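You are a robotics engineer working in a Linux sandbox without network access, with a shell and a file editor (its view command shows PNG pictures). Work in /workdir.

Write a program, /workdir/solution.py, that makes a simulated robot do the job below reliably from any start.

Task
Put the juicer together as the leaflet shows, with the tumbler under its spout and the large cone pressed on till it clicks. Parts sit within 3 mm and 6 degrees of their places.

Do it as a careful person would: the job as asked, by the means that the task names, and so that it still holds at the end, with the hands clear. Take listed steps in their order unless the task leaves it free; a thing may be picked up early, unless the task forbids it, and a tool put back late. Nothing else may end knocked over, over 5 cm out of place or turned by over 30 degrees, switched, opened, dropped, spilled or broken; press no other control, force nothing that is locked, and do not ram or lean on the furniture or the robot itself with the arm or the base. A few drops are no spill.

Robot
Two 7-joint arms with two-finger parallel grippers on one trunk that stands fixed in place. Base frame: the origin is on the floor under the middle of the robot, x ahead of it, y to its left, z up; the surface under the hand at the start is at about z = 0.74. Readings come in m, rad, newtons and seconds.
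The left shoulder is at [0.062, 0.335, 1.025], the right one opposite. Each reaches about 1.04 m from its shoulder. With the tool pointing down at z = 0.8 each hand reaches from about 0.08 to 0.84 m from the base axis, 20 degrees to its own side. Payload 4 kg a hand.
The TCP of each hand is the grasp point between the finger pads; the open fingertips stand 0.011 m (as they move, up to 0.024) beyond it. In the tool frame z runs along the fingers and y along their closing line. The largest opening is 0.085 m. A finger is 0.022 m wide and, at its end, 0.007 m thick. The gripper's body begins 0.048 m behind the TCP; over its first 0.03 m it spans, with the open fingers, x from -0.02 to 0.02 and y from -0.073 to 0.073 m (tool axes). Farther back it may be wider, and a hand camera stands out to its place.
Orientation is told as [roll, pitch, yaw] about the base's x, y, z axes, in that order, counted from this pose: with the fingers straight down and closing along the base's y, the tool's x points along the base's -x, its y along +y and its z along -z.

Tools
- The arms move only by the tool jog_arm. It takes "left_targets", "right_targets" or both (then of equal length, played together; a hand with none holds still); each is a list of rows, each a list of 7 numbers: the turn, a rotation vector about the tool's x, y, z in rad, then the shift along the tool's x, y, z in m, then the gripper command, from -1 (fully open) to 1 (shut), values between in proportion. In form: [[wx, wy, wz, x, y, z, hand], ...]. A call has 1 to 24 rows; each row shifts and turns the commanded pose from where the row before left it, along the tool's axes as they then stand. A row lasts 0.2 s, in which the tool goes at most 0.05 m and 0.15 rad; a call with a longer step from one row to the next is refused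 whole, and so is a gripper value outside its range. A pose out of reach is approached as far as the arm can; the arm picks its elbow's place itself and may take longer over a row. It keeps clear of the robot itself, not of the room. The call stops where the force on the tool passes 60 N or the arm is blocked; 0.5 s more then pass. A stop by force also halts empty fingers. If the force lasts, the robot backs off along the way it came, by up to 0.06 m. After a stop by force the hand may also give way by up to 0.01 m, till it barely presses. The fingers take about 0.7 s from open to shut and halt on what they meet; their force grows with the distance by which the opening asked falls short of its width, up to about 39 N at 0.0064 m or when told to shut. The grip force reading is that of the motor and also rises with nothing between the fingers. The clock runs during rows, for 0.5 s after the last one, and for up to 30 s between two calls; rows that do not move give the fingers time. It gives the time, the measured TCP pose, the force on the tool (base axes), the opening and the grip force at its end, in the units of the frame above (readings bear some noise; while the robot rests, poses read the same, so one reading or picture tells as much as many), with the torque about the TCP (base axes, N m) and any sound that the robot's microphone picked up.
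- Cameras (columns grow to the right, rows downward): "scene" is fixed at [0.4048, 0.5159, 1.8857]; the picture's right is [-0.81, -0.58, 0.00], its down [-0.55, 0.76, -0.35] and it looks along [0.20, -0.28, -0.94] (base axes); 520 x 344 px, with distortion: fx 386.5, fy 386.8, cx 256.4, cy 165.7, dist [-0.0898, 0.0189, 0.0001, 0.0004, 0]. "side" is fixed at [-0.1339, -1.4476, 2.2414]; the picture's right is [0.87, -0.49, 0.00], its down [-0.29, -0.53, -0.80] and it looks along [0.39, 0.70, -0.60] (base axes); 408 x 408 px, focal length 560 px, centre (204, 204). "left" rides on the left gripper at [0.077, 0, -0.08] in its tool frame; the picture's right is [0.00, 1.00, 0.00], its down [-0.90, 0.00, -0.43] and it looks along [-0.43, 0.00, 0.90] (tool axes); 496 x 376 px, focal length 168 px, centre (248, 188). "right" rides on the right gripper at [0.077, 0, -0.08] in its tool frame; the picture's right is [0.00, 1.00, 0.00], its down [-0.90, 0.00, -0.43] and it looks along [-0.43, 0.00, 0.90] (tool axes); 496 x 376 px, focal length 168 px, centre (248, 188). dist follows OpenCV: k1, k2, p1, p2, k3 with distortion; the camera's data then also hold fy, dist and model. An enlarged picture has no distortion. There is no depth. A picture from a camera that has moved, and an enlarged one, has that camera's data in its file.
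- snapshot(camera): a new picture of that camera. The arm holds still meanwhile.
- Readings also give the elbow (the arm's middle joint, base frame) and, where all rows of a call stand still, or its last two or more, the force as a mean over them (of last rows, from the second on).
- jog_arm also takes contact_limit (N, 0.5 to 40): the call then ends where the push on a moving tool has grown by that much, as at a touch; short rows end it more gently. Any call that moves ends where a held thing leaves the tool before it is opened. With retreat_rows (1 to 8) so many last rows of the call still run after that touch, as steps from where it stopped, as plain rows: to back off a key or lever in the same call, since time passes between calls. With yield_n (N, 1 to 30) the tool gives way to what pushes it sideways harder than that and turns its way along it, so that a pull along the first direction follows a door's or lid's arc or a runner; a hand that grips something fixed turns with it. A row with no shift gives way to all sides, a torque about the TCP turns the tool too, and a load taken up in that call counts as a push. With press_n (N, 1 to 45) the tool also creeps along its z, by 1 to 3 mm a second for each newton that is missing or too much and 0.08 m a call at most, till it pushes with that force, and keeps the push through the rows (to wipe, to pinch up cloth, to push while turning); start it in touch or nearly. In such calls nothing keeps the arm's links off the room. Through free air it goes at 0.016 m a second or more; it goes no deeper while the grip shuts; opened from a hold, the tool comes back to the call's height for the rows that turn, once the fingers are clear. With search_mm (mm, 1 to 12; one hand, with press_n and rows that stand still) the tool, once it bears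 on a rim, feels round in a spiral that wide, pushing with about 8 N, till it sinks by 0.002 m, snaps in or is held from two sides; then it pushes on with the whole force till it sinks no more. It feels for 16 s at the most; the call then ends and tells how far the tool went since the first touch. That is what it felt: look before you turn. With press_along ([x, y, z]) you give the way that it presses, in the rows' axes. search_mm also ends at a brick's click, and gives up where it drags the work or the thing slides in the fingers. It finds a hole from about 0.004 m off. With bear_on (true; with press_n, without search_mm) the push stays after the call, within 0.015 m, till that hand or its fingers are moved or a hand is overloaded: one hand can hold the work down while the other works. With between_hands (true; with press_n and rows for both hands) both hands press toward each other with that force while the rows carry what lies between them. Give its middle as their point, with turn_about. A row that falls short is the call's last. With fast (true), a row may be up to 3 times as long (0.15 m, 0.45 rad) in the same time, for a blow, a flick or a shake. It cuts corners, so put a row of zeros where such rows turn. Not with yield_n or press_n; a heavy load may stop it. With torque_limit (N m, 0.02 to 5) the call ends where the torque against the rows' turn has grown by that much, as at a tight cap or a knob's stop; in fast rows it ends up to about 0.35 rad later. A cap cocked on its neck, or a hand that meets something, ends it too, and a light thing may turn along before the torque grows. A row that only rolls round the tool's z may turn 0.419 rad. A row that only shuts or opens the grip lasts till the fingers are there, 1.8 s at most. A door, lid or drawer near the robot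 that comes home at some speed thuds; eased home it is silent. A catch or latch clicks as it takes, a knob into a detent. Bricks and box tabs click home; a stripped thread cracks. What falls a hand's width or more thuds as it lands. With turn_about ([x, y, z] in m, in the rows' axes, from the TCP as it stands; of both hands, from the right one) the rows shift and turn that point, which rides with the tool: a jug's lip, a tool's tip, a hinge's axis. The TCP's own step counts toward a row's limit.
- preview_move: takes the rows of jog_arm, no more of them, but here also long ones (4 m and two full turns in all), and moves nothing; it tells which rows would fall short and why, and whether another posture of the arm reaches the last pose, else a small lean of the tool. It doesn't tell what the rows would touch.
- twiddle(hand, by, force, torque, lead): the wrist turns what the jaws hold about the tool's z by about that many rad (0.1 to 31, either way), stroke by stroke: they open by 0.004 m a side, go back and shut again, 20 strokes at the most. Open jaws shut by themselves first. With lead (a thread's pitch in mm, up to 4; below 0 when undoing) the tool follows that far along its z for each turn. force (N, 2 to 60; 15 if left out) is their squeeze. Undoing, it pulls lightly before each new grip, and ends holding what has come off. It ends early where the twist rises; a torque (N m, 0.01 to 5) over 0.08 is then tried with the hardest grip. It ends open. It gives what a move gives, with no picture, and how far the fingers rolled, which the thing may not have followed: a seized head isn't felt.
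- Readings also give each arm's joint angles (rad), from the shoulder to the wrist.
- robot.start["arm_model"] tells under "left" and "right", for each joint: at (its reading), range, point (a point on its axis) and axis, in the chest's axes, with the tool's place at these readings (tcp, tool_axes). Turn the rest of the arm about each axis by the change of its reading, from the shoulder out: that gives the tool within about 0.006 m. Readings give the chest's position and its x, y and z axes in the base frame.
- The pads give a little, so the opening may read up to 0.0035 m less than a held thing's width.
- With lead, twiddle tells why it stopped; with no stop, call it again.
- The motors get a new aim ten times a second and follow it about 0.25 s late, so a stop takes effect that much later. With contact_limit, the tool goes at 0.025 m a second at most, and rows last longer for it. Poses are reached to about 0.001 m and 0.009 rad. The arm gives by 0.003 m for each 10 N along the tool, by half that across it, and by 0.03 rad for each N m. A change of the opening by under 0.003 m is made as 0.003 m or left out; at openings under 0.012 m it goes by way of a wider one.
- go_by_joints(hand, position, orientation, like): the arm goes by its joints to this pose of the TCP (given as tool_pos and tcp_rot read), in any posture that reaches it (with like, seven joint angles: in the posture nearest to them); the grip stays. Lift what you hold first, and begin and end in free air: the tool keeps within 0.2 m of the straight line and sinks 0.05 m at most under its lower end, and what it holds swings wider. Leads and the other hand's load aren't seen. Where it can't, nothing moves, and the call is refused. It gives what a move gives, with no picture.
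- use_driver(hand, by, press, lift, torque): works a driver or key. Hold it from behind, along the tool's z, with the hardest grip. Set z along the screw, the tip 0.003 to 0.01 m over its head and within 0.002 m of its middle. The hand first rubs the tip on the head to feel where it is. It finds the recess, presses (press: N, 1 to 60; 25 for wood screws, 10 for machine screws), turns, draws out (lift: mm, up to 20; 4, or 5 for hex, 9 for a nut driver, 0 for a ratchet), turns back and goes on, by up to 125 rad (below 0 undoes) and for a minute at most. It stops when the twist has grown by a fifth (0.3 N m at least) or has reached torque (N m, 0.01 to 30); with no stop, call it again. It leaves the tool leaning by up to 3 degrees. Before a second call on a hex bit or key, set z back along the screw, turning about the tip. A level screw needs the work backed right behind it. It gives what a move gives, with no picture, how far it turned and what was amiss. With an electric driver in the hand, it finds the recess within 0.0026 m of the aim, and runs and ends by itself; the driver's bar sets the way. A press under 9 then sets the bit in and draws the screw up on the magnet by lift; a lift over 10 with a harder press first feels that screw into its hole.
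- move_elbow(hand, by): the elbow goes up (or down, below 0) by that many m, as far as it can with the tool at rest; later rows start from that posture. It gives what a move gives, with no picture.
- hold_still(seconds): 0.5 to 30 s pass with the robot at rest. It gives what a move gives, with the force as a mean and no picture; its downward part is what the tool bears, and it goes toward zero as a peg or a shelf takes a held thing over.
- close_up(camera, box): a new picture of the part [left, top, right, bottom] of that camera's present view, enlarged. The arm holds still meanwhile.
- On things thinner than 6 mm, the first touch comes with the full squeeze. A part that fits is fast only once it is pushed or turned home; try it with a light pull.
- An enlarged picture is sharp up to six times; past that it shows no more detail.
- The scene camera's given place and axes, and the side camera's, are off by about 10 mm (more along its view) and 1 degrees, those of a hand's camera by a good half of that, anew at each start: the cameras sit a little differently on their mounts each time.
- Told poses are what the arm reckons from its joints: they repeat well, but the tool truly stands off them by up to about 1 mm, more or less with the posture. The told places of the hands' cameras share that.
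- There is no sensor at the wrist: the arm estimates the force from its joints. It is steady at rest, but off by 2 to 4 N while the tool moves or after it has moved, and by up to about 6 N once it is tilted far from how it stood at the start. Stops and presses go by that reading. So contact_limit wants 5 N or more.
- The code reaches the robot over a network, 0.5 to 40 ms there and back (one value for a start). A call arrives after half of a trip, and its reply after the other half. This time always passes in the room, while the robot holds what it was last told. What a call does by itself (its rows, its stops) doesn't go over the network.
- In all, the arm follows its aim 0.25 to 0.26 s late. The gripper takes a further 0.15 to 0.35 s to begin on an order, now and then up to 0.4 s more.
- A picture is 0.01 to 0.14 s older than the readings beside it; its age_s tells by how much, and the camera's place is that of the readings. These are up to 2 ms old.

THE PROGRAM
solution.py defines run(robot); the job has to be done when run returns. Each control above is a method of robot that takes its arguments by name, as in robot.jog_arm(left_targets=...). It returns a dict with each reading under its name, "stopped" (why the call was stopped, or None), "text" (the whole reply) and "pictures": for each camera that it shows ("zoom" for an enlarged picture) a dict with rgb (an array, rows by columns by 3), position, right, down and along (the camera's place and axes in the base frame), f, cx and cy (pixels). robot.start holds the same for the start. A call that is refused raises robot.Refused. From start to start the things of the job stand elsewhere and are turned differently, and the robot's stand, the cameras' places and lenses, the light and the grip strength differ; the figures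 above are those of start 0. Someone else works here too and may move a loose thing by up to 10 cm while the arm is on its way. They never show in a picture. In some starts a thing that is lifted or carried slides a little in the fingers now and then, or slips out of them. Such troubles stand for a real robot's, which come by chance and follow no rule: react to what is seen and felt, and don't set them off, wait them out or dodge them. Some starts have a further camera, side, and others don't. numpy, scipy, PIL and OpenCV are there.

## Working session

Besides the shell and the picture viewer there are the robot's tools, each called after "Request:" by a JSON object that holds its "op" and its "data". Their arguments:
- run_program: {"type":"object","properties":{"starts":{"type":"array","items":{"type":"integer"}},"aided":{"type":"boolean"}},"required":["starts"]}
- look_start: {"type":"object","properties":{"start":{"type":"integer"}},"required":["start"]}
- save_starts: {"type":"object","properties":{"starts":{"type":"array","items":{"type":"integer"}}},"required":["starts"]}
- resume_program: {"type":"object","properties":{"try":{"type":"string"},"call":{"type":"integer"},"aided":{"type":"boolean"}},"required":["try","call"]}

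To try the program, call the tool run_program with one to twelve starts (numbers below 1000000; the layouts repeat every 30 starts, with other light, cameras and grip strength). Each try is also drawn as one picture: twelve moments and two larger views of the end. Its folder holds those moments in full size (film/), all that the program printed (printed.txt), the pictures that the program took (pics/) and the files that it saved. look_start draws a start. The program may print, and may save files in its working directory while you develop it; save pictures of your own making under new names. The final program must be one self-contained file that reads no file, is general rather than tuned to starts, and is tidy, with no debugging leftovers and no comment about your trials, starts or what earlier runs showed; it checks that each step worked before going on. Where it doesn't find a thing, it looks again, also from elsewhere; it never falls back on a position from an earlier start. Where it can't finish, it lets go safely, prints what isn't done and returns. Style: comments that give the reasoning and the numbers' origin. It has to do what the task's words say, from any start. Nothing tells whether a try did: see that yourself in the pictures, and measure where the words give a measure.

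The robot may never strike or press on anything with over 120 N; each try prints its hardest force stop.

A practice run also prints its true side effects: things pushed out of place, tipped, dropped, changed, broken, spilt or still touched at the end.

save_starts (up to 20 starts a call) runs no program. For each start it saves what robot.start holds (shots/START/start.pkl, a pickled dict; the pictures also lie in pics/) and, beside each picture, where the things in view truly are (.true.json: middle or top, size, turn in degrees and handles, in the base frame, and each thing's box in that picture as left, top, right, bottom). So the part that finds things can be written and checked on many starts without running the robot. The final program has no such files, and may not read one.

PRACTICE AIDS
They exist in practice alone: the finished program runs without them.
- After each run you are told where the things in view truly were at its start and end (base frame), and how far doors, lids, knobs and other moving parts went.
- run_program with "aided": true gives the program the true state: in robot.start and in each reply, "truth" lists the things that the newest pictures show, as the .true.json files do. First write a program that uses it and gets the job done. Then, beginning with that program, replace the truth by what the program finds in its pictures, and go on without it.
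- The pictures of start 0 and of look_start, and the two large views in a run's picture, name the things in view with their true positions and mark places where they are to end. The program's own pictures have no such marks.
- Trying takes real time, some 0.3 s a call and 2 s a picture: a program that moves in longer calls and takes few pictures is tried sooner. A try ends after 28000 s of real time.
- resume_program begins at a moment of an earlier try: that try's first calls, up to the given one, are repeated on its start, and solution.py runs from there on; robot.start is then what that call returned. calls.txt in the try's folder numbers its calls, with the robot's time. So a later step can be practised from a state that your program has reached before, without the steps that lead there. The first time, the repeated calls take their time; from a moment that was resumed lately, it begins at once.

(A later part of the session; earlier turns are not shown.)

```bash
cd /workdir && cat src/s6_job.py
```

```text
# ---------------------------------------------------------------- the job

STEPS = ("block", "tumbler", "shaft", "bowl", "strainer", "small cone", "large cone", "cover")
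RESTS_ON = {"tumbler": "block", "strainer": "bowl", "small cone": "strainer", "large cone": "small cone", "cover": "strainer"}

# Turns to try, in degrees, when a keyed part does not go down. The steps are less than each key's play: the
# spout, for one, has 2.6 mm in its notch. The small cone's socket is hidden under it.
TURNS = {"block": (0, 3, -3), "shaft": (0, 15, -15, 30), "bowl": (0, 2, -2, 4, -4), "small cone": (0, 12, 24, -12, -24)}


class Job(Workplace):

    def misfit(self, part):
        """How far the part is from its seat, as a share of the 3 mm and 6 degrees allowed.

        Parts on the axis centre themselves once they are down, so more error of sight is put up with there.
        One that is caught on an edge stands at least 5 mm high or 5 degrees aslant.
        """
        local, leeway = inv(self.base.pose) @ part.pose, 0.003 if part.seat[0] else 0.007
        turn = abs(wrap(yaw_of(local), 2 * np.pi / part.fits)) if part.name in ("block", "bowl") else 0.0
        return max(np.hypot(local[0, 3] - part.seat[0], local[1, 3]) / leeway, abs(local[2, 3] - part.seat[1]) / 0.0045,
                   turn / np.radians(6), tilt_of(local) / np.radians(4.5))

    def way_in(self, part):
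        """Shifts from the seat that the part passes on its way in. Those on the base's nose come low from the front."""
        over, front = UP * (part.entry + HOVER), 0.04 * self.base.pose[:3, 0]
        if part.name == "tumbler" and self.parts["bowl"].placed:       # the spout leaves it 7 mm of headroom
            return [front + over, front + UP * 0.0035, UP * 0.0035]
        return [front / 2 + over, over] if part.seat[0] else [over]

    def resting_places(self, part):
        """Lists of poses in which the part may be left, one for each bare spot: upright and near ones first."""
        spots = np.array([0.54, 0.05, TABLE]) + grid([0.16, 0.40, 0], 0.04)
        room = gaps(spots, self.solids(part) * [1, 1, 0, 1, 1])[0].min(1) - part.extent
        cost = np.linalg.norm(spots - part.pose[:3, 3], axis=1) - 3 * np.minimum(room, 0.07)
        spots = [spots[i] for i in np.argsort(cost) if room[i] > 0.02]
        # The wrist cannot always turn a fallen part all the way up, so it may be left to drop the last bit.
        standing = {0, part.rights * (tilt_of(part.pose) > TOPPLED)}
        for tilts in (standing, part.topples[:1]) if part.topples else (standing,):
            for spot in [self.in_stand()[:3, 3]] if part.name == "shaft" and tilts is standing else spots[:45:3]:
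                yield [shifted(rest, spot) for rest in rests(part, tilts, 12)]

    def workable(self, base_pose, margin):
        """Whether a hand will reach each part and its seat, with the juicer there and built up that far."""
        scene = dict(self.parts)
        for part in self.group(self.base):
            scene[part.name] = replace(part, pose=base_pose @ inv(self.base.pose) @ part.pose)
        for name in (name for name in STEPS if not self.parts[name].placed):
            part = scene.pop(name)
            solids, goals = solids_of(scene.values()), seats(part, scene["base"])
            juicer = np.linalg.norm(solids[:, :2] - base_pose[:2, 3], axis=1, keepdims=True) < 0.01
            if not part.lost and not plan_move(part, part.pose, [part.pose], solids + juicer * [0, 0, 0, margin, margin]):
                return False
            if not plan_move(part, goals[0], goals[:1], solids, part.entry):
                return False
            scene[name] = replace(part, pose=goals[0])
        return True

    def slides(self, part, shifts):
        """Those of the shifts that take the part no closer than 5 mm to anything, or no closer than it is."""
        solids, hull = self.solids(part), apply(part.pose, part.hull())
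        least = min(clearance(hull, solids), 0.005)
        return [shift for shift in shifts if all(clearance(hull + share * shift, solids) > least for share in (0.3, 0.6, 1))]

    def plan_room(self, failed):
        """The least shift of the juicer that leaves the hands good room; None if there is none."""
        solids = self.solids(self.base)
        for shift in self.slides(self.base, sorted(grid([0.12, 0.12, 0], 0.02), key=np.linalg.norm)[1:]):
            goal = shifted(self.base.pose, shift)
            if self.parts["shaft"].placed:
                plan = plan_shove(self.base, shift, solids, failed, self.group(self.base)[1:])
            else:
                plan = plan_move(self.base, self.base.pose, [goal], solids, failed=failed)
            if plan and self.workable(goal, 0.025):
                return plan
        return None

    def plan_nudge(self, part, failed):
        """A push that gets the part to where it can be gripped. A lying one goes straight only along or across its axis."""
        shifts = apply(spin(yaw_of(part.pose)), ring(0.07, 0, 4 if tilt_of(part.pose) > TOPPLED else 12))
        solids, choices = self.solids(part), [(np.inf, None)]
        for shift in self.slides(part, shifts):
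            plan = plan_shove(part, shift, solids, failed)
            then = plan and plan_move(part, plan.goal, [plan.goal], solids)
            choices += [(plan.cost + then.cost, plan)] if then else []
        return min(choices, key=lambda choice: choice[0])[1]

    def plan_to_seat(self, part, start, failed=()):
        loose_turn = np.radians(min(TURNS.get(part.name, [0])))
        plan = plan_move(part, start, seats(part, self.base), self.solids(part), part.entry, loose_turn, failed)
        return plan and replace(plan, seat=inv(self.base.pose) @ plan.goal)

    def plan_relay(self, part, failed):
        """A move to a place on the table from which the part can be taken to its seat, or at least stood up."""
        solids = self.solids(part)

        def way_on(pose):
            plan = self.plan_to_seat(part, pose)
            if not plan and tilt_of(pose) > TOPPLED:
                spot = self.in_stand()[:3, 3] if part.name == "shaft" else (*pose[:2, 3], TABLE)
                plan = plan_move(part, pose, [shifted(rest, spot) for rest in rests(part, [part.rights], 12)], solids)
            return plan.cost if plan else np.inf

        for goals in self.resting_places(part):
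            if plan_move(part, part.pose, goals, solids):
                costs = [way_on(landed(part, goal)) for goal in goals]
                goals = [goal for goal, cost in zip(goals, costs) if cost < min(costs) + 1.5]
                plan = goals and plan_move(part, part.pose, goals, solids, failed=failed)
                if plan:
                    return plan
        return None

    def check_hold(self, arm):
        """See how the part lies in the fingers now. Between the pads it can only slide in their plane."""
        part = arm.load
        part.pose = before = arm.pose @ arm.hold
        pivot = frame(apply(arm.pose, [0, 0, fingertip(part.width) - PAD]), rot(UP * yaw_of(arm.pose[:3, :3] @ DOWNWARD)))
        stages = [[0.003, 0.001, 0, 0, 0, 0], [0.012, 0.001, 0.025, 0.04, 0.25, 0.06 * (part.fits == 1)]]
        pose, share = self.fit([arm.look_at(part, 0.01)], part, stages, pivot)
        if share > SURE:
            part.pose, arm.hold = pose, inv(arm.pose) @ pose
        return apart(before, part.pose) < 0.002 and angle_between(before, part.pose) < 0.03

    def take(self, arm, part, grasp):
        arm.grip(part.opening)
        self.go(arm, backed(part.pose @ grasp, standoff(part)), 0.012)
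        # Someone may have moved the part, or its neighbours, while the hand was on its way.
        still_there = self.measure(arm, part, 0.008)
        self.glance(arm)
        if not still_there:
            raise Trouble("it is no longer where it was")
        if room(part, grasp, part.pose, self.solids(part), part.opening) <= 0:
            raise Trouble("something has come in the way")
        goal = part.pose @ grasp
        arm.line(backed(goal, 0.02))
        arm.settle(arm.aim)
        if arm.line(goal, 0.004, contact_limit=10) and apart(arm.pose, goal) > 0.003:
            raise Trouble("the fingers met something")
        if not self.measure(arm, part, 0.003):
            raise Trouble("it is not between the fingers")
        arm.grip(0.0)
        if abs(arm.gap - part.width) > 0.004:
            raise Trouble(f"the fingers closed to {arm.gap * 1000:.0f} mm on it")
        for other in self.arms.values():
            other.heard_snap &= part.name != "large cone"
        arm.load, arm.hold = part, inv(arm.pose) @ part.pose
        arm.hold[1, 3] = inv(grasp)[1, 3]      # closing centres the part between the pads

    def lift(self, arm):
        part, start = arm.load, arm.aim
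        for shift in self.way_in(part)[::-1] if self.on_juicer(part) or part.name == "shaft" else [UP * SKIM]:
            arm.line(shifted(start, shift), 0.006)
        self.check_hold(arm)

    def lower(self, arm, goal, searches=2):
        """Down till the part touches. If that is too soon, feel round for the way in. Returns the height left."""
        def height():
            return (arm.pose @ arm.hold)[2, 3] - goal[2, 3]

        arm.line(raised(goal, -0.012) @ inv(arm.hold), 0.003, contact_limit=8)
        before = np.inf
        for _ in range(searches):
            if arm.load.down < height() < before - 0.0015:
                before = height()
                arm.follow([arm.aim] * 3, press_n=10, search_mm=4, press_along=(-arm.pose[2, :3]).tolist())
        return height()

    def work_in(self, arm, goal, height):
        """Lower the part into its seat from that height, at other turns if it will not go."""
        part = arm.load
        for searches in (0, 2) if part.name in ("bowl", "small cone") else (2,):
            for turn in np.radians(TURNS.get(part.name, [0])):
                arm.line(raised(goal @ spin(turn), height) @ inv(arm.hold), 0.006)
                arm.settle(arm.aim)
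                if self.lower(arm, goal @ spin(turn), searches) > 0.003:
                    self.check_hold(arm)        # bearing on one edge, it may have tipped in the fingers
                height = apply(arm.pose @ arm.hold, ring(part.radius, 0))[:, 2].max() - goal[2, 3]
                if height < -0.008:
                    raise BadSeat("its seat is not under it")
                if height < part.down:
                    return
                height += 0.004
                arm.line(raised(arm.pose, 0.004))       # turning in touch would drag the light base along
        raise BadSeat("it does not go down")

    def release(self, arm):
        part, arm.load = arm.load, None
        self.update(part, arm.pose @ arm.hold)
        arm.grip(part.width + SLACK)
        arm.line(raised(arm.aim, 0.012), 0.006)
        self.withdraw(arm, standoff(part))

    def withdraw(self, arm, distance):
        """Back along the fingers, and up till there is room to open them wide, out of the camera's sight."""
        pose = backed(arm.aim, distance)
        rise = rise_to_clear(apply(pose, hand_outline(MAX_OPENING)), self.solids(), 0.005)
        for height in (0, rise) if rise > 0 else (0,):
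            arm.line(within_reach(arm.side, raised(pose, height)), 0.015)
        arm.grip(MAX_OPENING)

    def seat(self, arm, seat):
        """Bring the held part to a pose in the base's frame and let go."""
        part = arm.load
        way = self.way_in(part)
        self.go(arm, shifted(self.base.pose @ seat, way[0]) @ inv(arm.hold), HOVER)
        for _ in range(3):
            if self.check_hold(arm):
                break
            arm.line(shifted(self.base.pose @ seat, way[0]) @ inv(arm.hold), 0.006)
        if not self.sight_juicer(arm):
            raise Trouble("the juicer is no longer where it was")
        for shift in way[1:]:
            arm.line(shifted(self.base.pose @ seat, shift) @ inv(arm.hold), 0.006)
        self.work_in(arm, self.base.pose @ seat, way[-1][2])
        self.release(arm)
        part.pose = self.base.pose @ upright(part.seat[0], 0, part.seat[1], yaw_of(inv(self.base.pose) @ part.pose))
        self.glance(arm)

    def set_down(self, arm, goal):
        """Leave the held part on the table, or the shaft in its stand."""
        part = arm.load
        hover = raised(goal, 2 * HOVER if part.name == "shaft" else HOVER)
        self.go(arm, hover @ inv(arm.hold), HOVER)
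        self.check_hold(arm)
        arm.line(hover @ inv(arm.hold), 0.006)
        if self.lower(arm, goal) > 0.008:
            raise Trouble("something is in the way under it")
        self.release(arm)
        part.pose = landed(part, goal)

    def shove(self, arm, part, plan):
        start = part.pose @ plan.grasp
        arm.grip(0.0)
        self.go(arm, raised(start, 0.04), 0.012)
        if not arm.line(start, 0.004, contact_limit=10) or apart(arm.pose, start) < 0.003:
            arm.line(plan.goal @ plan.grasp, 0.004, pressing=True, contact_limit=30 if part is self.base else 10)
            self.update(part, shifted(part.pose, (arm.pose - start)[:3, 3] * [1, 1, 0]))
            part.lost, self.seen_by = True, None        # it may have rolled or turned aside
        arm.line(start, 0.006)      # back first, or the rising fingers might catch under the spout
        self.withdraw(arm, 0.0)

    def back_off(self, arm, part):
        """After a mishap: put the part down if it is still held, and get the empty hand clear."""
        arm.aim = arm.pose
        if arm.load:
            self.glance(arm)
            for goals in self.resting_places(part):
                tool = easiest(arm, [raised(goal, 0.04) @ inv(arm.hold) for goal in goals], self.solids(part), 0.008)
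                if tool is not None and arm.load:
                    with suppress(Trouble):
                        self.set_down(arm, raised(tool @ arm.hold, -0.04))
        if arm.load:
            self.lower(arm, raised(arm.pose @ arm.hold, -0.25), 0)
            self.release(arm)
        elif arm.opening < MAX_OPENING:
            arm.grip(max(arm.opening, part.width + SLACK))
            self.withdraw(arm, standoff(part))

    def next_move(self, part, failed):
        """What to do with the part as it was just seen; None if it is where it belongs."""
        if part is self.base:
            return None if len(failed) > 2 or self.workable(part.pose, 0.01) else self.plan_room(failed)
        # The first two tries have to leave a margin for the error of sight.
        if self.misfit(part) < (0.6 if 0 < len(failed) < 3 else 1.0):
            return None
        plan = (self.plan_to_seat(part, part.pose, failed) or self.plan_relay(part, failed)
                or self.plan_nudge(part, failed) or self.plan_room(failed))
        if plan is None:
            raise DeadEnd("there is no room to take it")
        return plan

    def move(self, plan):
        arm, part = self.arms[plan.side], plan.part
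        if plan.seat is not None and self.seen_by is not arm:
            self.examine(self.base, arm)    # the two arms' reckonings differ by a millimetre or two
        if plan.shove:
            return self.shove(arm, part, plan)
        self.take(arm, part, plan.grasp)
        if part is self.base:       # too heavy to hang from its short hub, so it is slid over the table
            arm.line(shifted(arm.aim, overshot((plan.goal - part.pose)[:3, 3])), 0.004, pressing=True, contact_limit=30)
            self.release(arm)
            self.update(part, upright(*part.pose[:2, 3], TABLE, yaw_of(part.pose)))
            self.seen_by = None
            return
        self.lift(arm)
        if plan.seat is None:
            self.set_down(arm, plan.goal)
        else:
            self.seat(arm, plan.seat)

    def click(self, cone):
        """Press on the cone's tip with shut fingers, harder step by step, till it snaps home."""
        tip = apply(cone.pose, [0, 0, cone.height])
        choices = []
        for lean in np.radians(np.arange(0, 31, 5)):
            for yaw in np.arange(24) * np.pi / 12:
                axes = tool_axes(yaw, lean)
                pose = frame(tip - axes @ [-min(lean * 0.015, 0.006), 0, fingertip(0)], axes)
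                choices += [(strain(side, raised(pose, 0.02)) + (lean / 0.3) ** 2, side, pose) for side in SIDE]
        _, side, pose = min(choices, key=lambda choice: choice[0])
        arm = self.arms[side]
        self.go(arm, raised(pose, 0.04), 0.012)
        arm.grip(0.0)
        arm.line(raised(pose, 0.012))
        arm.settle(arm.aim)
        unloaded = arm.force[2]
        arm.line(raised(pose, -0.008), 0.002, contact_limit=8)
        # The arm is a spring of about 1 N per mm. It also yields sideways, which is steered against.
        for _ in range(22):
            x, y, sunk = pose[:3, 3] - arm.pose[:3, 3]
            if self.snapped() or arm.force[2] - unloaded > 50 or sunk > 0.009:
                break
            arm.follow([shifted(arm.aim, [x / 3, y / 3, -0.003])], pressing=True)
        arm.line(raised(pose, 0.04), 0.01)
        arm.grip(MAX_OPENING)
        if not self.snapped():
            raise Trouble("it did not click")
        cone.pose = raised(cone.pose, -0.002)

    def snapped(self):
        """Whether the large cone has clicked since it was last picked up."""
        return any(arm.heard_snap for arm in self.arms.values())

    def attend(self, part):
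        """Look at the part and move it, until it is seen where it belongs."""
        part.placed, failed, patience = False, [], 10
        while patience > 0:
            patience -= 1
            try:
                if self.seen_by is None and part is not self.base:
                    self.examine(self.base)
                self.examine(part)
                plan = self.next_move(part, failed)
                if plan is None:
                    if part.name == "large cone" and not self.snapped():
                        self.click(part)
                    part.placed = True
                    return
                failed.append(plan.part.pose @ plan.grasp)      # if there is a next round, this grip did not do it
                self.move(plan)
            except (Trouble, self.robot.Refused) as trouble:
                print(f"{part.name}: {trouble}; looking again")
                patience -= 3 * isinstance(trouble, DeadEnd)
                self.seen_by = None
                for arm in self.arms.values():
                    with suppress(Trouble):
                        self.back_off(arm, part)
                if isinstance(trouble, BadSeat) and part.name in RESTS_ON:
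                    self.attend(self.parts[RESTS_ON[part.name]])
        raise Trouble(f"the {part.name} could not be put in its place")

    def run(self):
        self.take_stock()
        # The tumbler is the only part that nothing holds, so it gets another look at the end.
        for name in ("base", *STEPS, "tumbler"):
            self.attend(self.parts[name])


def run(robot):
    job = Job(robot)
    try:
        job.run()
    except (Trouble, robot.Refused) as trouble:
        print(f"Stopped: {trouble}. Not in place:", ", ".join(name for name in STEPS if not job.parts[name].placed))
    for arm in job.arms.values():
        with suppress(Trouble):
            job.park(arm)
```

```bash
cd /workdir && cat src/s2_view.py src/s3_arm.py
```

```text
# ---------------------------------------------------------------- fitting shapes to pictures

class View:
    """A hand-camera picture, the place it was taken from, and how much of it the hand leaves free."""

    def __init__(self, picture, tool, mount, gap=None, grey=0.0):
        self.camera, self.grey = tool @ mount, grey
        self.focal, self.centre = picture["f"], np.array([picture["cx"], picture["cy"]]) - 0.5
        # The square root evens out the grain between dark and bright areas.
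        self.image = cv2.GaussianBlur(16 * np.sqrt(picture["rgb"].astype(np.float32) + 4), (0, 0), 0.8)
        self.free = np.zeros(self.image.shape[:2], np.float32)
        self.free[2:-2, 2:-2] = 1
        for corners in hand_blocks(gap) if gap is not None else ():
            cv2.fillConvexPoly(self.free, cv2.convexHull(self.project(apply(tool, corners)).round().astype(np.int32)), 0)
        # Edge directions as doubled angles, so that dark-on-light and light-on-dark count alike.
        dx, dy = cv2.Sobel(self.image, cv2.CV_32F, 1, 0) / 8, cv2.Sobel(self.image, cv2.CV_32F, 0, 1) / 8
        power = (dx * dx + dy * dy).mean(2)
        self.grain = 0.7 + 2 * np.sqrt(np.median(power))
        scale = self.free / (power + self.grain ** 2)
        self.field = np.dstack([(dx * dx - dy * dy).mean(2) * scale, (2 * dx * dy).mean(2) * scale, self.free])
        self.blurred = {0: self.field}

    @cached_property
    def colours(self):
        """Brightness and tints against the table's grey, as in COLOURS, with the free share as a fourth channel."""
        logs = 2 * np.log(self.image) @ np.array([[1 / 3, 1, 0], [1 / 3, -1, 1], [1 / 3, 0, -1]], np.float32)
        return np.dstack([logs - self.grey, self.free])

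    def table_colour(self):
        table = sample(self.colours, self.project(WORKTOP + grid([0.2, 0.4, 0], 0.01))[None])[0]
        return np.median(table[table[:, 3] > 0.99, :3], axis=0)

    def project(self, points):
        local = (points - self.camera[:3, 3]) @ self.camera[:3, :3]
        return self.centre + self.focal * local[..., :2] / np.maximum(local[..., 2:], 0.002)

    def pixel(self, point):
        """Size of a pixel at the point, in m."""
        return max((point - self.camera[:3, 3]) @ self.camera[:3, 2], 0.02) / self.focal

    def edges(self, body, pose, others=(), most=300):
        """Evenly spread points on the edges of the body that show here, and their normals in the picture.

        A body is a list of (shape, its pose in the body's frame); `others` are (shape, pose) that may hide it.
        """
        placed = [(shape, pose @ offset) for shape, offset in body]
        found = []
        for shape, where in placed:
            # Marks are too fine to show from afar, and on a fallen part their turn is not known.
            marks = self.pixel(where[:3, 3]) < 0.0012 and tilt_of(where) < TOPPLED
            points, steps, lifted = shape.edges(apply(inv(where), self.camera[:3, 3]), marks)
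            found.append([apply(where, points), apply(where, points + steps), apply(where, lifted)])
        points, ends, lifted = np.concatenate(found, axis=1)
        along = self.project(ends) - self.project(points)
        length = np.minimum(np.linalg.norm(along, axis=1), 30)
        chosen = np.flatnonzero(np.diff(np.cumsum(length) // max(2.5, length.sum() / most), prepend=0))
        for shape, where in placed + list(others):
            if len(shape.profile):
                chosen = chosen[~shape.hides(apply(inv(where), lifted[chosen]), apply(inv(where), self.camera[:3, 3]))]
        return points[chosen], along[chosen, ::-1] * [1, -1] / np.linalg.norm(along[chosen], axis=1, keepdims=True)

    def agreement(self, points, normals, shifts, blur=0):
        """For each shift of the edges: their summed agreement with the picture's, and how many are in sight."""
        if blur not in self.blurred:
            self.blurred[blur] = cv2.GaussianBlur(self.field, (0, 0), blur)
        cosine, sine, free = sample(self.blurred[blur], self.project(points + shifts[:, None])).transpose(2, 0, 1)
        # Edges in a rare direction count more; else any straight line would pass for the shaft, ends or no ends.
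        weights = (normals @ np.linalg.inv(normals.T @ normals + (0.1 * len(normals) + 1) * np.eye(2)) * normals).sum(1)
        weights *= len(normals) / max(weights.sum(), 1e-9)
        x, y = normals.T
        return np.array([cosine * (x * x - y * y) + sine * (2 * x * y), free]) @ weights

    def match(self, points, normals, reach):
        """The picture's edge within `reach` pixels across each point, and how far to trust it."""
        pixels, steps = self.project(points), np.arange(-reach - 1, reach + 1.1, 0.5)
        across = pixels[:, None] + steps[:, None] * normals[:, None]
        along = normals[:, None, ::-1] * [1, -1]
        profile = sum(sample(self.image, across + k * along, cv2.INTER_CUBIC) for k in (-1.5, 0, 1.5)) / 3
        slope = np.sqrt(((profile[:, 2:] - profile[:, :-2]) ** 2).mean(2))
        before, middle, after = slope[:, :-2], slope[:, 1:-1], slope[:, 2:]
        trust = ((middle >= before) & (middle > after)) * middle ** 2 / (middle ** 2 + self.grain ** 2)
        trust *= sample(self.free, across[:, 2:-2]) > 0.99
        offset = steps[2:-2] + 0.25 * (before - after) / np.minimum(before - 2 * middle + after, -1e-6)
        best = np.arange(len(points)), (trust * middle ** 0.3 * np.exp(-(steps[2:-2] / reach) ** 2)).argmax(1)
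        return pixels + np.clip(offset[best], -reach, reach)[:, None] * normals, trust[best]


def sample(image, pixels, method=cv2.INTER_LINEAR):
    if not pixels.size:
        return np.zeros(pixels.shape[:-1] + image.shape[2:])
    return cv2.remap(image, np.clip(pixels, -9, 9999).astype(np.float32), None, method)


def hand_blocks(gap):
    """Corners of convex blocks that cover the fingers, links and palm, in the tool frame."""
    half, tip = gap / 2, fingertip(gap)
    sections = [(tip + 0.0005, 0.012, half - 0.0005, half + 0.008), (tip - 0.025, 0.012, half - 0.0005, half + 0.0095),
                (tip - 0.027, 0.015, half - 0.0005, half + 0.016), (tip - 0.038, 0.020, half - 0.002, half + 0.020),
                (tip - 0.052, 0.020, 0.7 * half - 0.004, half + 0.033), (-0.075, 0.021, 0.0, max(half + 0.03, 0.06))]
    blocks = [[(i * x, side * y, z) for z, x, *ys in pair for y in ys for i in (-1, 1)]
              for pair in zip(sections, sections[1:]) for side in (-1, 1)]
    return np.array(blocks + [[(i * x, j * y, z) for z, x, y in ((-0.047, 0.012, 0.018), (-0.075, 0.04, 0.04))
                               for i in (-1, 1) for j in (-1, 1)]])


def grid(spans, steps):
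    """All combinations of even steps from -span to span, as rows."""
    counts = np.round(np.divide(spans, steps)).astype(int)
    axes = [np.arange(-count, count + 1) * span / max(count, 1) for span, count in zip(spans, counts)]
    return np.stack(np.meshgrid(*axes), -1).reshape(-1, len(spans))


def agreement(views, body, pose, others, shifts=np.zeros((1, 3)), step=0.0):
    """As View.agreement, over several views, with the pictures blurred to suit the step between the shifts."""
    return sum(view.agreement(*view.edges(body, pose, others, 150 if step else 300), shifts,
                              round(0.5 * step / view.pixel(pose[:3, 3]))) for view in views)


def support(*arguments):
    """Share of the body's edges that the pictures bear out. A body out of sight has none."""
    agreed, in_sight = agreement(*arguments)
    return agreed / (in_sight + 8)


def displaced(pose, pivot, change):
    return pivot @ frame(change[:3], rot(change[3:])) @ inv(pivot) @ pose


def refine(views, body, pose, pivot, spans, change, others, reach):
    """Least squares on the edges' distances, with the spans as a soft limit on the change."""
    free = np.flatnonzero(spans)
    change = np.array(change, float)
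    for share in (1, 0.6, 0.3, 0, 0):
        current, sights = displaced(pose, pivot, change), []
        for view in views:
            points, normals = view.edges(body, current, others)
            pixels = max(2, round(share * reach / view.pixel(current[:3, 3])))
            sights.append((view, apply(inv(current), points), normals, pixels, *view.match(points, normals, pixels)))

        def misses(trial):
            where = displaced(pose, pivot, trial)
            return np.concatenate([((view.project(apply(where, points)) - found) * normals).sum(1)
                                   for view, points, normals, _, found, _ in sights])

        trust = np.concatenate([sight[5] for sight in sights])
        scale = np.concatenate([np.full(len(sight[5]), 0.4 * sight[3]) for sight in sights])
        for _ in range(3):
            miss = misses(change)
            slopes = np.column_stack([(misses(change + 1e-5 * np.eye(6)[i]) - miss) / 1e-5 * spans[i] for i in free])
            # Neighbouring points err alike, so each counts as little.
            weighted = slopes.T * (0.3 * trust / (1 + (miss / scale) ** 2))
            change[free] -= spans[free] * np.linalg.solve(weighted @ slopes + np.eye(len(free)),
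                                                          weighted @ miss + change[free] / spans[free])
    return displaced(pose, pivot, change)


def locate(views, body, pose, spans, others=(), pivot=None, size=0.05):
    """The body's best pose near the given one, and its support.

    `spans` says how far to look: three shifts and three turns, in the axes of `pivot` (the pose itself if None).
    A coarse sweep comes first; `size` is the lever at which a turn counts as a shift.
    """
    pivot, spans = pose if pivot is None else pivot, np.array(spans, float)
    step = 1.5 * min(view.pixel(pose[:3, 3]) for view in views)
    while True:
        shifts, turns = grid(spans[:3], step), grid(spans[3:], step / size)
        if len(turns) <= 130 and len(shifts) <= 8000 and len(shifts) * len(turns) <= 30000:
            break
        step *= 1.2
    scores = np.array([agreement(views, body, displaced(pose, pivot, [0, 0, 0, *turn]), others,
                                 shifts @ pivot[:3, :3].T, step)[0] for turn in turns])
    results = []
    for _ in range(6):
        i, j = np.unravel_index(scores.argmax(), scores.shape)
        results.append(refine(views, body, pose, pivot, spans, [*shifts[j], *turns[i]], others, 1.5 * step))
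        near = np.linalg.norm(turns - turns[i], axis=1)[:, None] * size + np.linalg.norm(shifts - shifts[j], axis=1)
        scores[near < 2.5 * step] = 0
        if scores.max() <= 0:
            break
    # The views disagree among themselves by a millimetre or so, so each is judged where it fits best.
    slack = grid([0.001 * (len(views) > 1)] * 3, 0.0005)
    agreed, in_sight = np.transpose([sum(max(agreement([view], body, fitted, others, slack).T, key=lambda sums: sums[0])
                                         for view in views) for fitted in results])
    best = (agreed - 0.25 * in_sight).argmax()
    return results[best], agreed[best] / (in_sight[best] + 8)


def likeness(views, name, pose, shifts=np.zeros((1, 3))):
    """From 0 to 1: how well the colours suit the part, for each shift of the pose."""
    radius, height, colour = COLOURS[name]
    middle, spread = np.transpose(colour)
    spread *= 1 + 0.3 * (tilt_of(pose) > TOPPLED)       # a fallen part catches the light in other ways
    points = apply(pose, ring(radius, height, 6)) + shifts[:, None]
    seen = np.concatenate([sample(view.colours, view.project(points)) for view in views], axis=1)
    fit = np.exp(-(((seen[..., :3] - middle) / spread) ** 4).sum(-1))
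    return (fit * seen[..., 3]).sum(1) / (seen[..., 3].sum(1) + 0.5)


def rests(part, tilts, count=24):
    """Poses of the part on a floor at the origin, tilted by each of the angles (degrees) to every side."""
    poses = []
    for tilt in tilts:
        pose = frame(axes=rot([np.radians(tilt), 0, 0])) @ frame(-UP * part.height / 2)
        poses += [spin(2 * np.pi * k / count) @ raised(pose, -SHAPES[part.name].lowest(pose)) for k in range(count)]
    return poses


def scan(views, part, poses, centre, spans, others, allowed, step):
    """The part's likeliest allowed poses within `spans` of the centre, as (score from 0 to 1, pose), the best first.

    `poses` are those it may have at the origin. The area is swept in tiles, within which the part's outline
    hardly changes. Colour rules out most places before the edges are compared.
    """
    body, found = [(SHAPES[part.name], np.eye(4))], []
    counts = np.maximum(1, np.ceil(np.divide(spans, 0.041))).astype(int)
    shifts = grid(spans / counts, [step, step, 2 * step])
    for tile in np.ndindex(*counts) if views else ():
        middle = centre + (2 * np.array(tile) + 1 - counts) * spans / counts
        near = sorted(views, key=lambda view: np.linalg.norm(view.camera[:3, 3] - middle))[:4]
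        for pose in (shifted(pose, middle) for pose in poses):
            scores = likeness(near, part.name, pose, shifts)
            likely = shifts[scores > 0.25]
            if len(likely):
                scores = np.sqrt(scores[scores > 0.25]) * support(near, body, pose, others, likely, step)
                found.append((scores.max(), shifted(pose, likely[scores.argmax()]), near))
    results = []
    for _, pose, near in leaders([item for item in found if allowed(item[1])], part, 4)[:10]:
        freedom = [0.006, 0.006, 0.006, 0.15, 0.15, 0.15] if spans[2] else [0.006, 0.006, 0, 0, 0, 0.3 * (len(poses) > 1)]
        pose, share = locate(near, body, pose, freedom, others, frame(apply(pose, UP * part.height / 2)), part.extent)
        if part.length > part.radius:       # a nose or a spout may point any way
            pose, share = locate(near, body, pose, [0.006, 0.006, 0, 0, 0, np.pi], others, size=0.08)
        results.append((share * np.sqrt(likeness(near, part.name, pose)[0]), pose))
    return leaders(results, part, 1)


def leaders(items, part, count):
    """Items (score, pose, ...) by falling score, with no more than `count` of them at one place."""
    items = sorted(items, key=lambda item: -item[0])[:200]
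    places = np.array([apply(item[1], UP * part.height / 2) for item in items])
    return [item for i, item in enumerate(items) if (np.linalg.norm(places[:i] - places[i], axis=1) < 0.02).sum() < count]

# ---------------------------------------------------------------- the arms

MAX_OPENING = 0.085
UPPER_ARM, FOREARM, HAND = 0.4208, 0.3144, 0.3095   # from robot.start["arm_model"], to the TCP
REACH = 0.705               # shoulder to wrist, with the elbow still bent by a third of a radian each side
SIDE = {"left": 1, "right": -1}
CAMERA = frame((0.077, 0, -0.08), rot([0, -0.4444, 0]) @ rot(UP * np.pi / 2))   # on either hand, by the data sheet
FOCAL, MIDDLE = 168.5, np.array([248, 188])


def fingertip(opening):
    """How far the tips stand beyond the TCP. The fingers swing on links 0.0572 m long."""
    return 0.011 + np.sqrt(0.0572 ** 2 - (opening / 2 - 0.0052) ** 2) - 0.0433


def hand_outline(opening):
    """Points on the fingers, body, camera and wrist in the tool frame, from the data sheet and pictures."""
    half, tip = opening / 2, fingertip(opening)
    sections = [(tip, 0.011, half + 0.007), (tip - 0.036, 0.011, half + 0.015), (tip - 0.046, 0.016, half + 0.030),
                (-0.048, 0.020, half + 0.031), (-0.074, 0.020, max(half + 0.031, 0.06)),
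                (-0.080, 0.038, 0.060), (-0.150, 0.047, 0.047), (-0.360, 0.050, 0.050)]
    points = []
    for a, b in zip(sections, sections[1:]):
        for z, x, y in np.linspace(a, b, int((a[0] - b[0]) / (0.007 if a[0] > -0.07 else 0.025)) + 1, endpoint=False):
            points += [(i * x, j * y, z) for i in (-1, 0, 1) for j in (-1, 1)]
            points += [(i * x, j * (half if z > -0.048 else y / 3), z) for i in (-1, 1) for j in (-1, 1)]
    points += [(x, y, z) for x in (0.06, 0.095) for y in (-0.03, 0, 0.03) for z in (-0.068, -0.11)]
    points += [(0.085, y, z) for y in (-0.05, 0, 0.05) for z in (-0.15, -0.2)]
    return np.array(points)


def shoulder(side):
    return np.array([0.06, 0.335 * SIDE[side], 1.025])


Posture = namedtuple("Posture", "span wrist_x twist bend roll")


def posture(side, poses):
    """For tool poses, with the elbow up: the wrist's distance from the shoulder and its x; its twist, bend and roll."""
    wrist = poses[..., :3, 3] - HAND * poses[..., :3, 2]
    line = wrist - shoulder(side)
    span = np.linalg.norm(line, axis=-1, keepdims=True)
    along = line / span
    over = UP - along * along[..., 2:]
    over /= np.linalg.norm(over, axis=-1, keepdims=True)
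    length = np.clip(span, 0.2, 0.72)
    cosine = (UPPER_ARM ** 2 + length ** 2 - FOREARM ** 2) / (2 * UPPER_ARM * length)
    forearm = (along * length - UPPER_ARM * (cosine * along + np.sqrt(1 - cosine ** 2) * over)) / FOREARM
    across = np.cross(over, along)
    twist = np.arctan2(*((poses[..., :3, 2] * axis).sum(-1) for axis in (across, np.cross(across, forearm))))
    x, y, z = np.moveaxis(np.einsum("...i,...ij->...j", forearm, poses[..., :3, :3]), -1, 0)
    return Posture(span[..., 0], wrist[..., 0], twist, np.arccos(np.clip(z, -1, 1)), np.arctan2(y, x))


def excesses(side, poses):
    """For each limit of the arm, its reach first: zero where it is at ease, one at the limit.

    The wrist bends by 2.04 rad and rolls by 3.05 rad at most; the arm places its elbow itself, hence the margins.
    With the wrist nearly straight or twisted to the side, the arm is apt to swing its elbow down to the table.
    """
    span, wrist_x, twist, bend, roll = posture(side, poses)
    return np.maximum(0, [(span - 0.65) / (REACH - 0.65), (0.38 - span) / 0.08, (0.3 - wrist_x) / 0.1,
                          (np.abs(twist) - 0.6) / 0.6, (bend - 1.7) / 0.25, (0.6 - bend) / 0.3, (np.abs(roll) - 2.2) / 0.5])


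def strain(side, poses):
    excess = excesses(side, poses)
    return np.where(excess.max(0) > 1, np.inf, (excess ** 2).sum(0))


def within_reach(side, pose):
    """The pose, drawn level toward the shoulder as far as its height demands."""
    line = pose[:3, 3] - HAND * pose[:3, 2] - shoulder(side)
    level = np.hypot(*line[:2])
    excess = level - np.sqrt(max(REACH ** 2 - line[2] ** 2, 0.04))
    return pose if excess <= 0 else shifted(pose, [*(-excess * line[:2] / level), 0])


class Arm:
    def __init__(self, robot, side):
        self.robot, self.side = robot, side
        self.opening = MAX_OPENING      # as ordered
        self.load = None                # the part in the fingers
        self.hold = None                # its pose in the tool frame
        self.mount = CAMERA             # the camera's pose in the tool frame
        self.grey = 0.0                 # the table's colour as this camera sees it
        self.heard_snap = False
        # At home the hand is turned so that its last joint is mid-range.
        self.home = frame((0.48, 0.5 * SIDE[side], 1.08), tool_axes(np.pi + 0.37 * SIDE[side], 0))
        self.read(robot.start)
        self.aim = self.pose            # rows count from the commanded pose

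    def read(self, reply):
        roll, pitch, yaw = reply[self.side + "_tcp_rot"]
        self.pose = frame(reply[self.side + "_tool_pos"], rot(UP * yaw) @ rot([0, pitch, 0]) @ rot([roll, 0, 0]) @ DOWNWARD)
        self.gap = reply[self.side + "_finger_gap"]
        self.force = np.array(reply[self.side + "_wrist_force"])
        self.joints = reply[self.side + "_joint angles"]
        self.heard_snap |= "snap" in str(reply.get("heard"))
        self.reply = reply

    def picture(self, box):
        return self.robot.close_up(camera=self.side, box=[int(edge) for edge in box])["pictures"]["zoom"]

    def look(self, point=None, radius=None):
        """A view of the ball round the point, or of all that the camera sees."""
        centre = half = MIDDLE
        if point is not None:
            local = apply(inv(self.pose @ self.mount), point)
            half = MIDDLE * np.clip(FOCAL * radius / local[2] / MIDDLE[1], 1 / 6, 1)
            centre = np.clip(MIDDLE + FOCAL * local[:2] / local[2], half, 2 * MIDDLE - half)
        return View(self.picture([*(centre - half), *(centre + half)]), self.pose, self.mount, self.gap, self.grey)

    def look_at(self, part, margin):
        """A view of the part from close by. A fallen cone's ribs may lie any way, so it is enlarged less."""
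        vague = part.name.endswith("cone") and tilt_of(part.pose) > TOPPLED
        return self.look(part.middle, (part.extent + margin) * (3 if vague else 1))

    def follow(self, poses, pressing=False, **options):
        """One row to each pose. Returns why the motion was stopped, or None. Unless `pressing`, a lag counts as a stop."""
        for first in range(0, len(poses), 24):
            rows, before = [], self.pose
            for pose in poses[first:first + 24]:
                step = inv(self.aim) @ pose
                rows.append([*rotvec(step[:3, :3]).tolist(), *step[:3, 3].tolist(), float(1 - 2 * self.opening / MAX_OPENING)])
                self.aim = pose
            self.read(self.robot.jog_arm(**{self.side + "_targets": rows}, **options))
            just_now = "left the tool" in str(self.reply["stopped"])
            if self.load and (just_now or self.gap < 0.5 * self.load.width):
                self.load.pose, self.load.lost = (self.pose if just_now else before) @ self.hold, True
                self.aim, self.load = self.pose, None
                raise Trouble("it slipped out of the fingers")
            short = not pressing and (apart(self.aim, self.pose) > 0.012 or angle_between(self.aim, self.pose) > 0.08)
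            if short and not (options or self.reply["stopped"]) and np.linalg.norm(self.force) > 12:
                self.line(self.pose)        # the commanded pose lies beyond an obstacle, and the arm would keep pressing
                return "it met something"
            if self.reply["stopped"] or short or "press_n" in options:
                self.aim = self.pose
                return self.reply["stopped"] or ("it fell short" if short else None)
        return None

    def line(self, goal, step=0.02, **options):
        count = int(max(apart(self.aim, goal) / step, angle_between(self.aim, goal) / 0.1)) + 1
        down = frame(axes=DOWNWARD)
        return self.follow([pose @ down for pose in blend(self.aim @ down, goal @ down, count)], **options)

    def settle(self, goal, tolerance=0.0005):
        """Take out the millimetre or so by which the tool stays off its commanded pose."""
        for _ in range(3):
            if apart(self.pose, goal) < tolerance and angle_between(self.pose, goal) < 10 * tolerance:
                break
            self.aim = self.pose
            self.line(goal)
        self.aim = goal

    def unwind(self):
        """Up, and home by the joints, into a posture with the elbow up and every joint mid-range."""
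        rise = self.home[2, 3] - self.pose[2, 3]
        if rise > 0.07 and self.line(within_reach(self.side, raised(self.pose, rise))):
            raise Trouble(f"the {self.side} arm does not come up")
        with suppress(self.robot.Refused):
            self.read(self.robot.go_by_joints(hand=self.side, position=self.home[:3, 3].tolist(),
                                              orientation=[0, 0, float(yaw_of(self.home[:3, :3] @ DOWNWARD))],
                                              like=[-0.37, 0.4, 0, 1.3, 0, 1.45, 0]))
            self.aim = self.pose

    def grip(self, opening):
        self.opening = opening
        self.follow([self.aim])

    def outline(self):
        points = hand_outline(max(self.opening, self.gap))
        return points if self.load is None else np.concatenate([points, apply(self.hold, self.load.hull())])

    def sweep(self, goal):
        """Poses on the straight way to the goal, turning the way round that the last joint allows."""
        pivot = frame(axes=DOWNWARD)
        if self.load and tilt_of(self.aim @ self.hold) < TOPPLED:
            pivot = self.hold       # so that an upright load stays upright
        a, b = self.aim @ pivot, goal @ pivot
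        short = wrap(yaw_of(b) - yaw_of(a))
        best = None
        for turn in (short, short - np.copysign(2 * np.pi, short)):
            count = int(max(apart(a, b) / 0.015, abs(turn) / 0.07, (tilt_of(a) + tilt_of(b)) / 0.07)) + 1
            poses = [self.aim] + [pose @ inv(pivot) for pose in blend(a, b, count, turn)]
            roll = np.unwrap(posture(self.side, np.array(poses)).roll)
            actual = -SIDE[self.side] * self.joints[6]
            end = abs(roll[-1] - roll[0] + actual + wrap(roll[0] - actual))
            if best is None or end < best[0]:
                best = end, poses
        return best[1]

    def over(self, poses, solids, margin):
        """The poses at heights that clear the solids. A load stays as low as it can, to have little to fall if it slips."""
        outline, places = self.outline(), np.array([pose[:3, 3] for pose in poses])
        distance = np.linalg.norm(places[:, None, :2] - places[None, :, :2], axis=2)
        heights = places[:, 2] if self.load is None else np.full(len(poses), min(places[[0, -1], 2]))
        path = poses
        for _ in range(3):
            needed = np.array([pose[2, 3] + rise_to_clear(apply(pose, outline), solids, margin) for pose in path])
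            needed[[0, -1]] = np.maximum(needed[[0, -1]], places[[0, -1], 2])
            heights = np.maximum(heights, (needed[None, :] - 2 * distance).max(1))     # climb two in one at most
            path = [within_reach(self.side, raised(pose, z - pose[2, 3])) for pose, z in zip(poses, heights)]

    def route(self, goal, solids, margin):
        """The way to the goal. It bows out over the worktop where that eases the wrist or keeps a load lower."""
        straight = self.sweep(goal)
        shares, least, best = np.sin(np.linspace(0, np.pi, len(straight))), np.inf, None
        for bow in (np.zeros(3), *ring(0.05, 0, 8), *ring(0.11, 0, 8), *ring(0.18, 0, 12)):
            astray = bow.any() and (np.abs(straight[len(straight) // 2][:2, 3] + bow[:2] - WORKTOP[:2]) > INNER).any()
            if np.linalg.norm(bow) < least and not astray:
                path = self.over([shifted(pose, share * bow) for pose, share in zip(straight, shares)], solids, margin)
                climb = path[:, 2, 3].mean() - path[:, 2, 3].min() if self.load else 0.0
                cost = np.linalg.norm(bow) + 8 * climb + excesses(self.side, path)[1:].max() ** 4
                if cost < least:
                    least, best = cost, list(path)
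        return best

    def travel(self, goal, solids, margin=0.02):
        path = self.route(goal, solids, margin)
        stopped = self.follow(spaced([self.aim] + path + [goal], 0.04 if self.load is None else 0.02))
        if not stopped:
            self.settle(goal, 0.003)
        if stopped or apart(self.pose, goal) > 0.006:
            raise Trouble(f"the {self.side} arm did not arrive: {stopped or 'out of reach'}")


def spaced(poses, step):
    """The path resampled into rows of at most `step` m and 0.12 rad, starting and ending gently."""
    moves = [inv(a) @ b for a, b in zip(poses, poses[1:])]
    turns = [rotvec(move[:3, :3]) for move in moves]
    marks = np.cumsum([0] + [max(np.linalg.norm(move[:3, 3]) / step, np.linalg.norm(turn) / 0.12, 1e-6)
                             for move, turn in zip(moves, turns)])
    pace = np.ones(int(marks[-1]) + 2)
    pace[[0, -1]] = 0.5
    rows = []
    for mark in np.cumsum(pace) / pace.sum() * marks[-1]:
        i = min(np.searchsorted(marks, mark), len(moves)) - 1
        share = (mark - marks[i]) / (marks[i + 1] - marks[i])
        rows.append(poses[i] @ frame(moves[i][:3, 3] * share, rot(turns[i] * share)))
    return rows
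```

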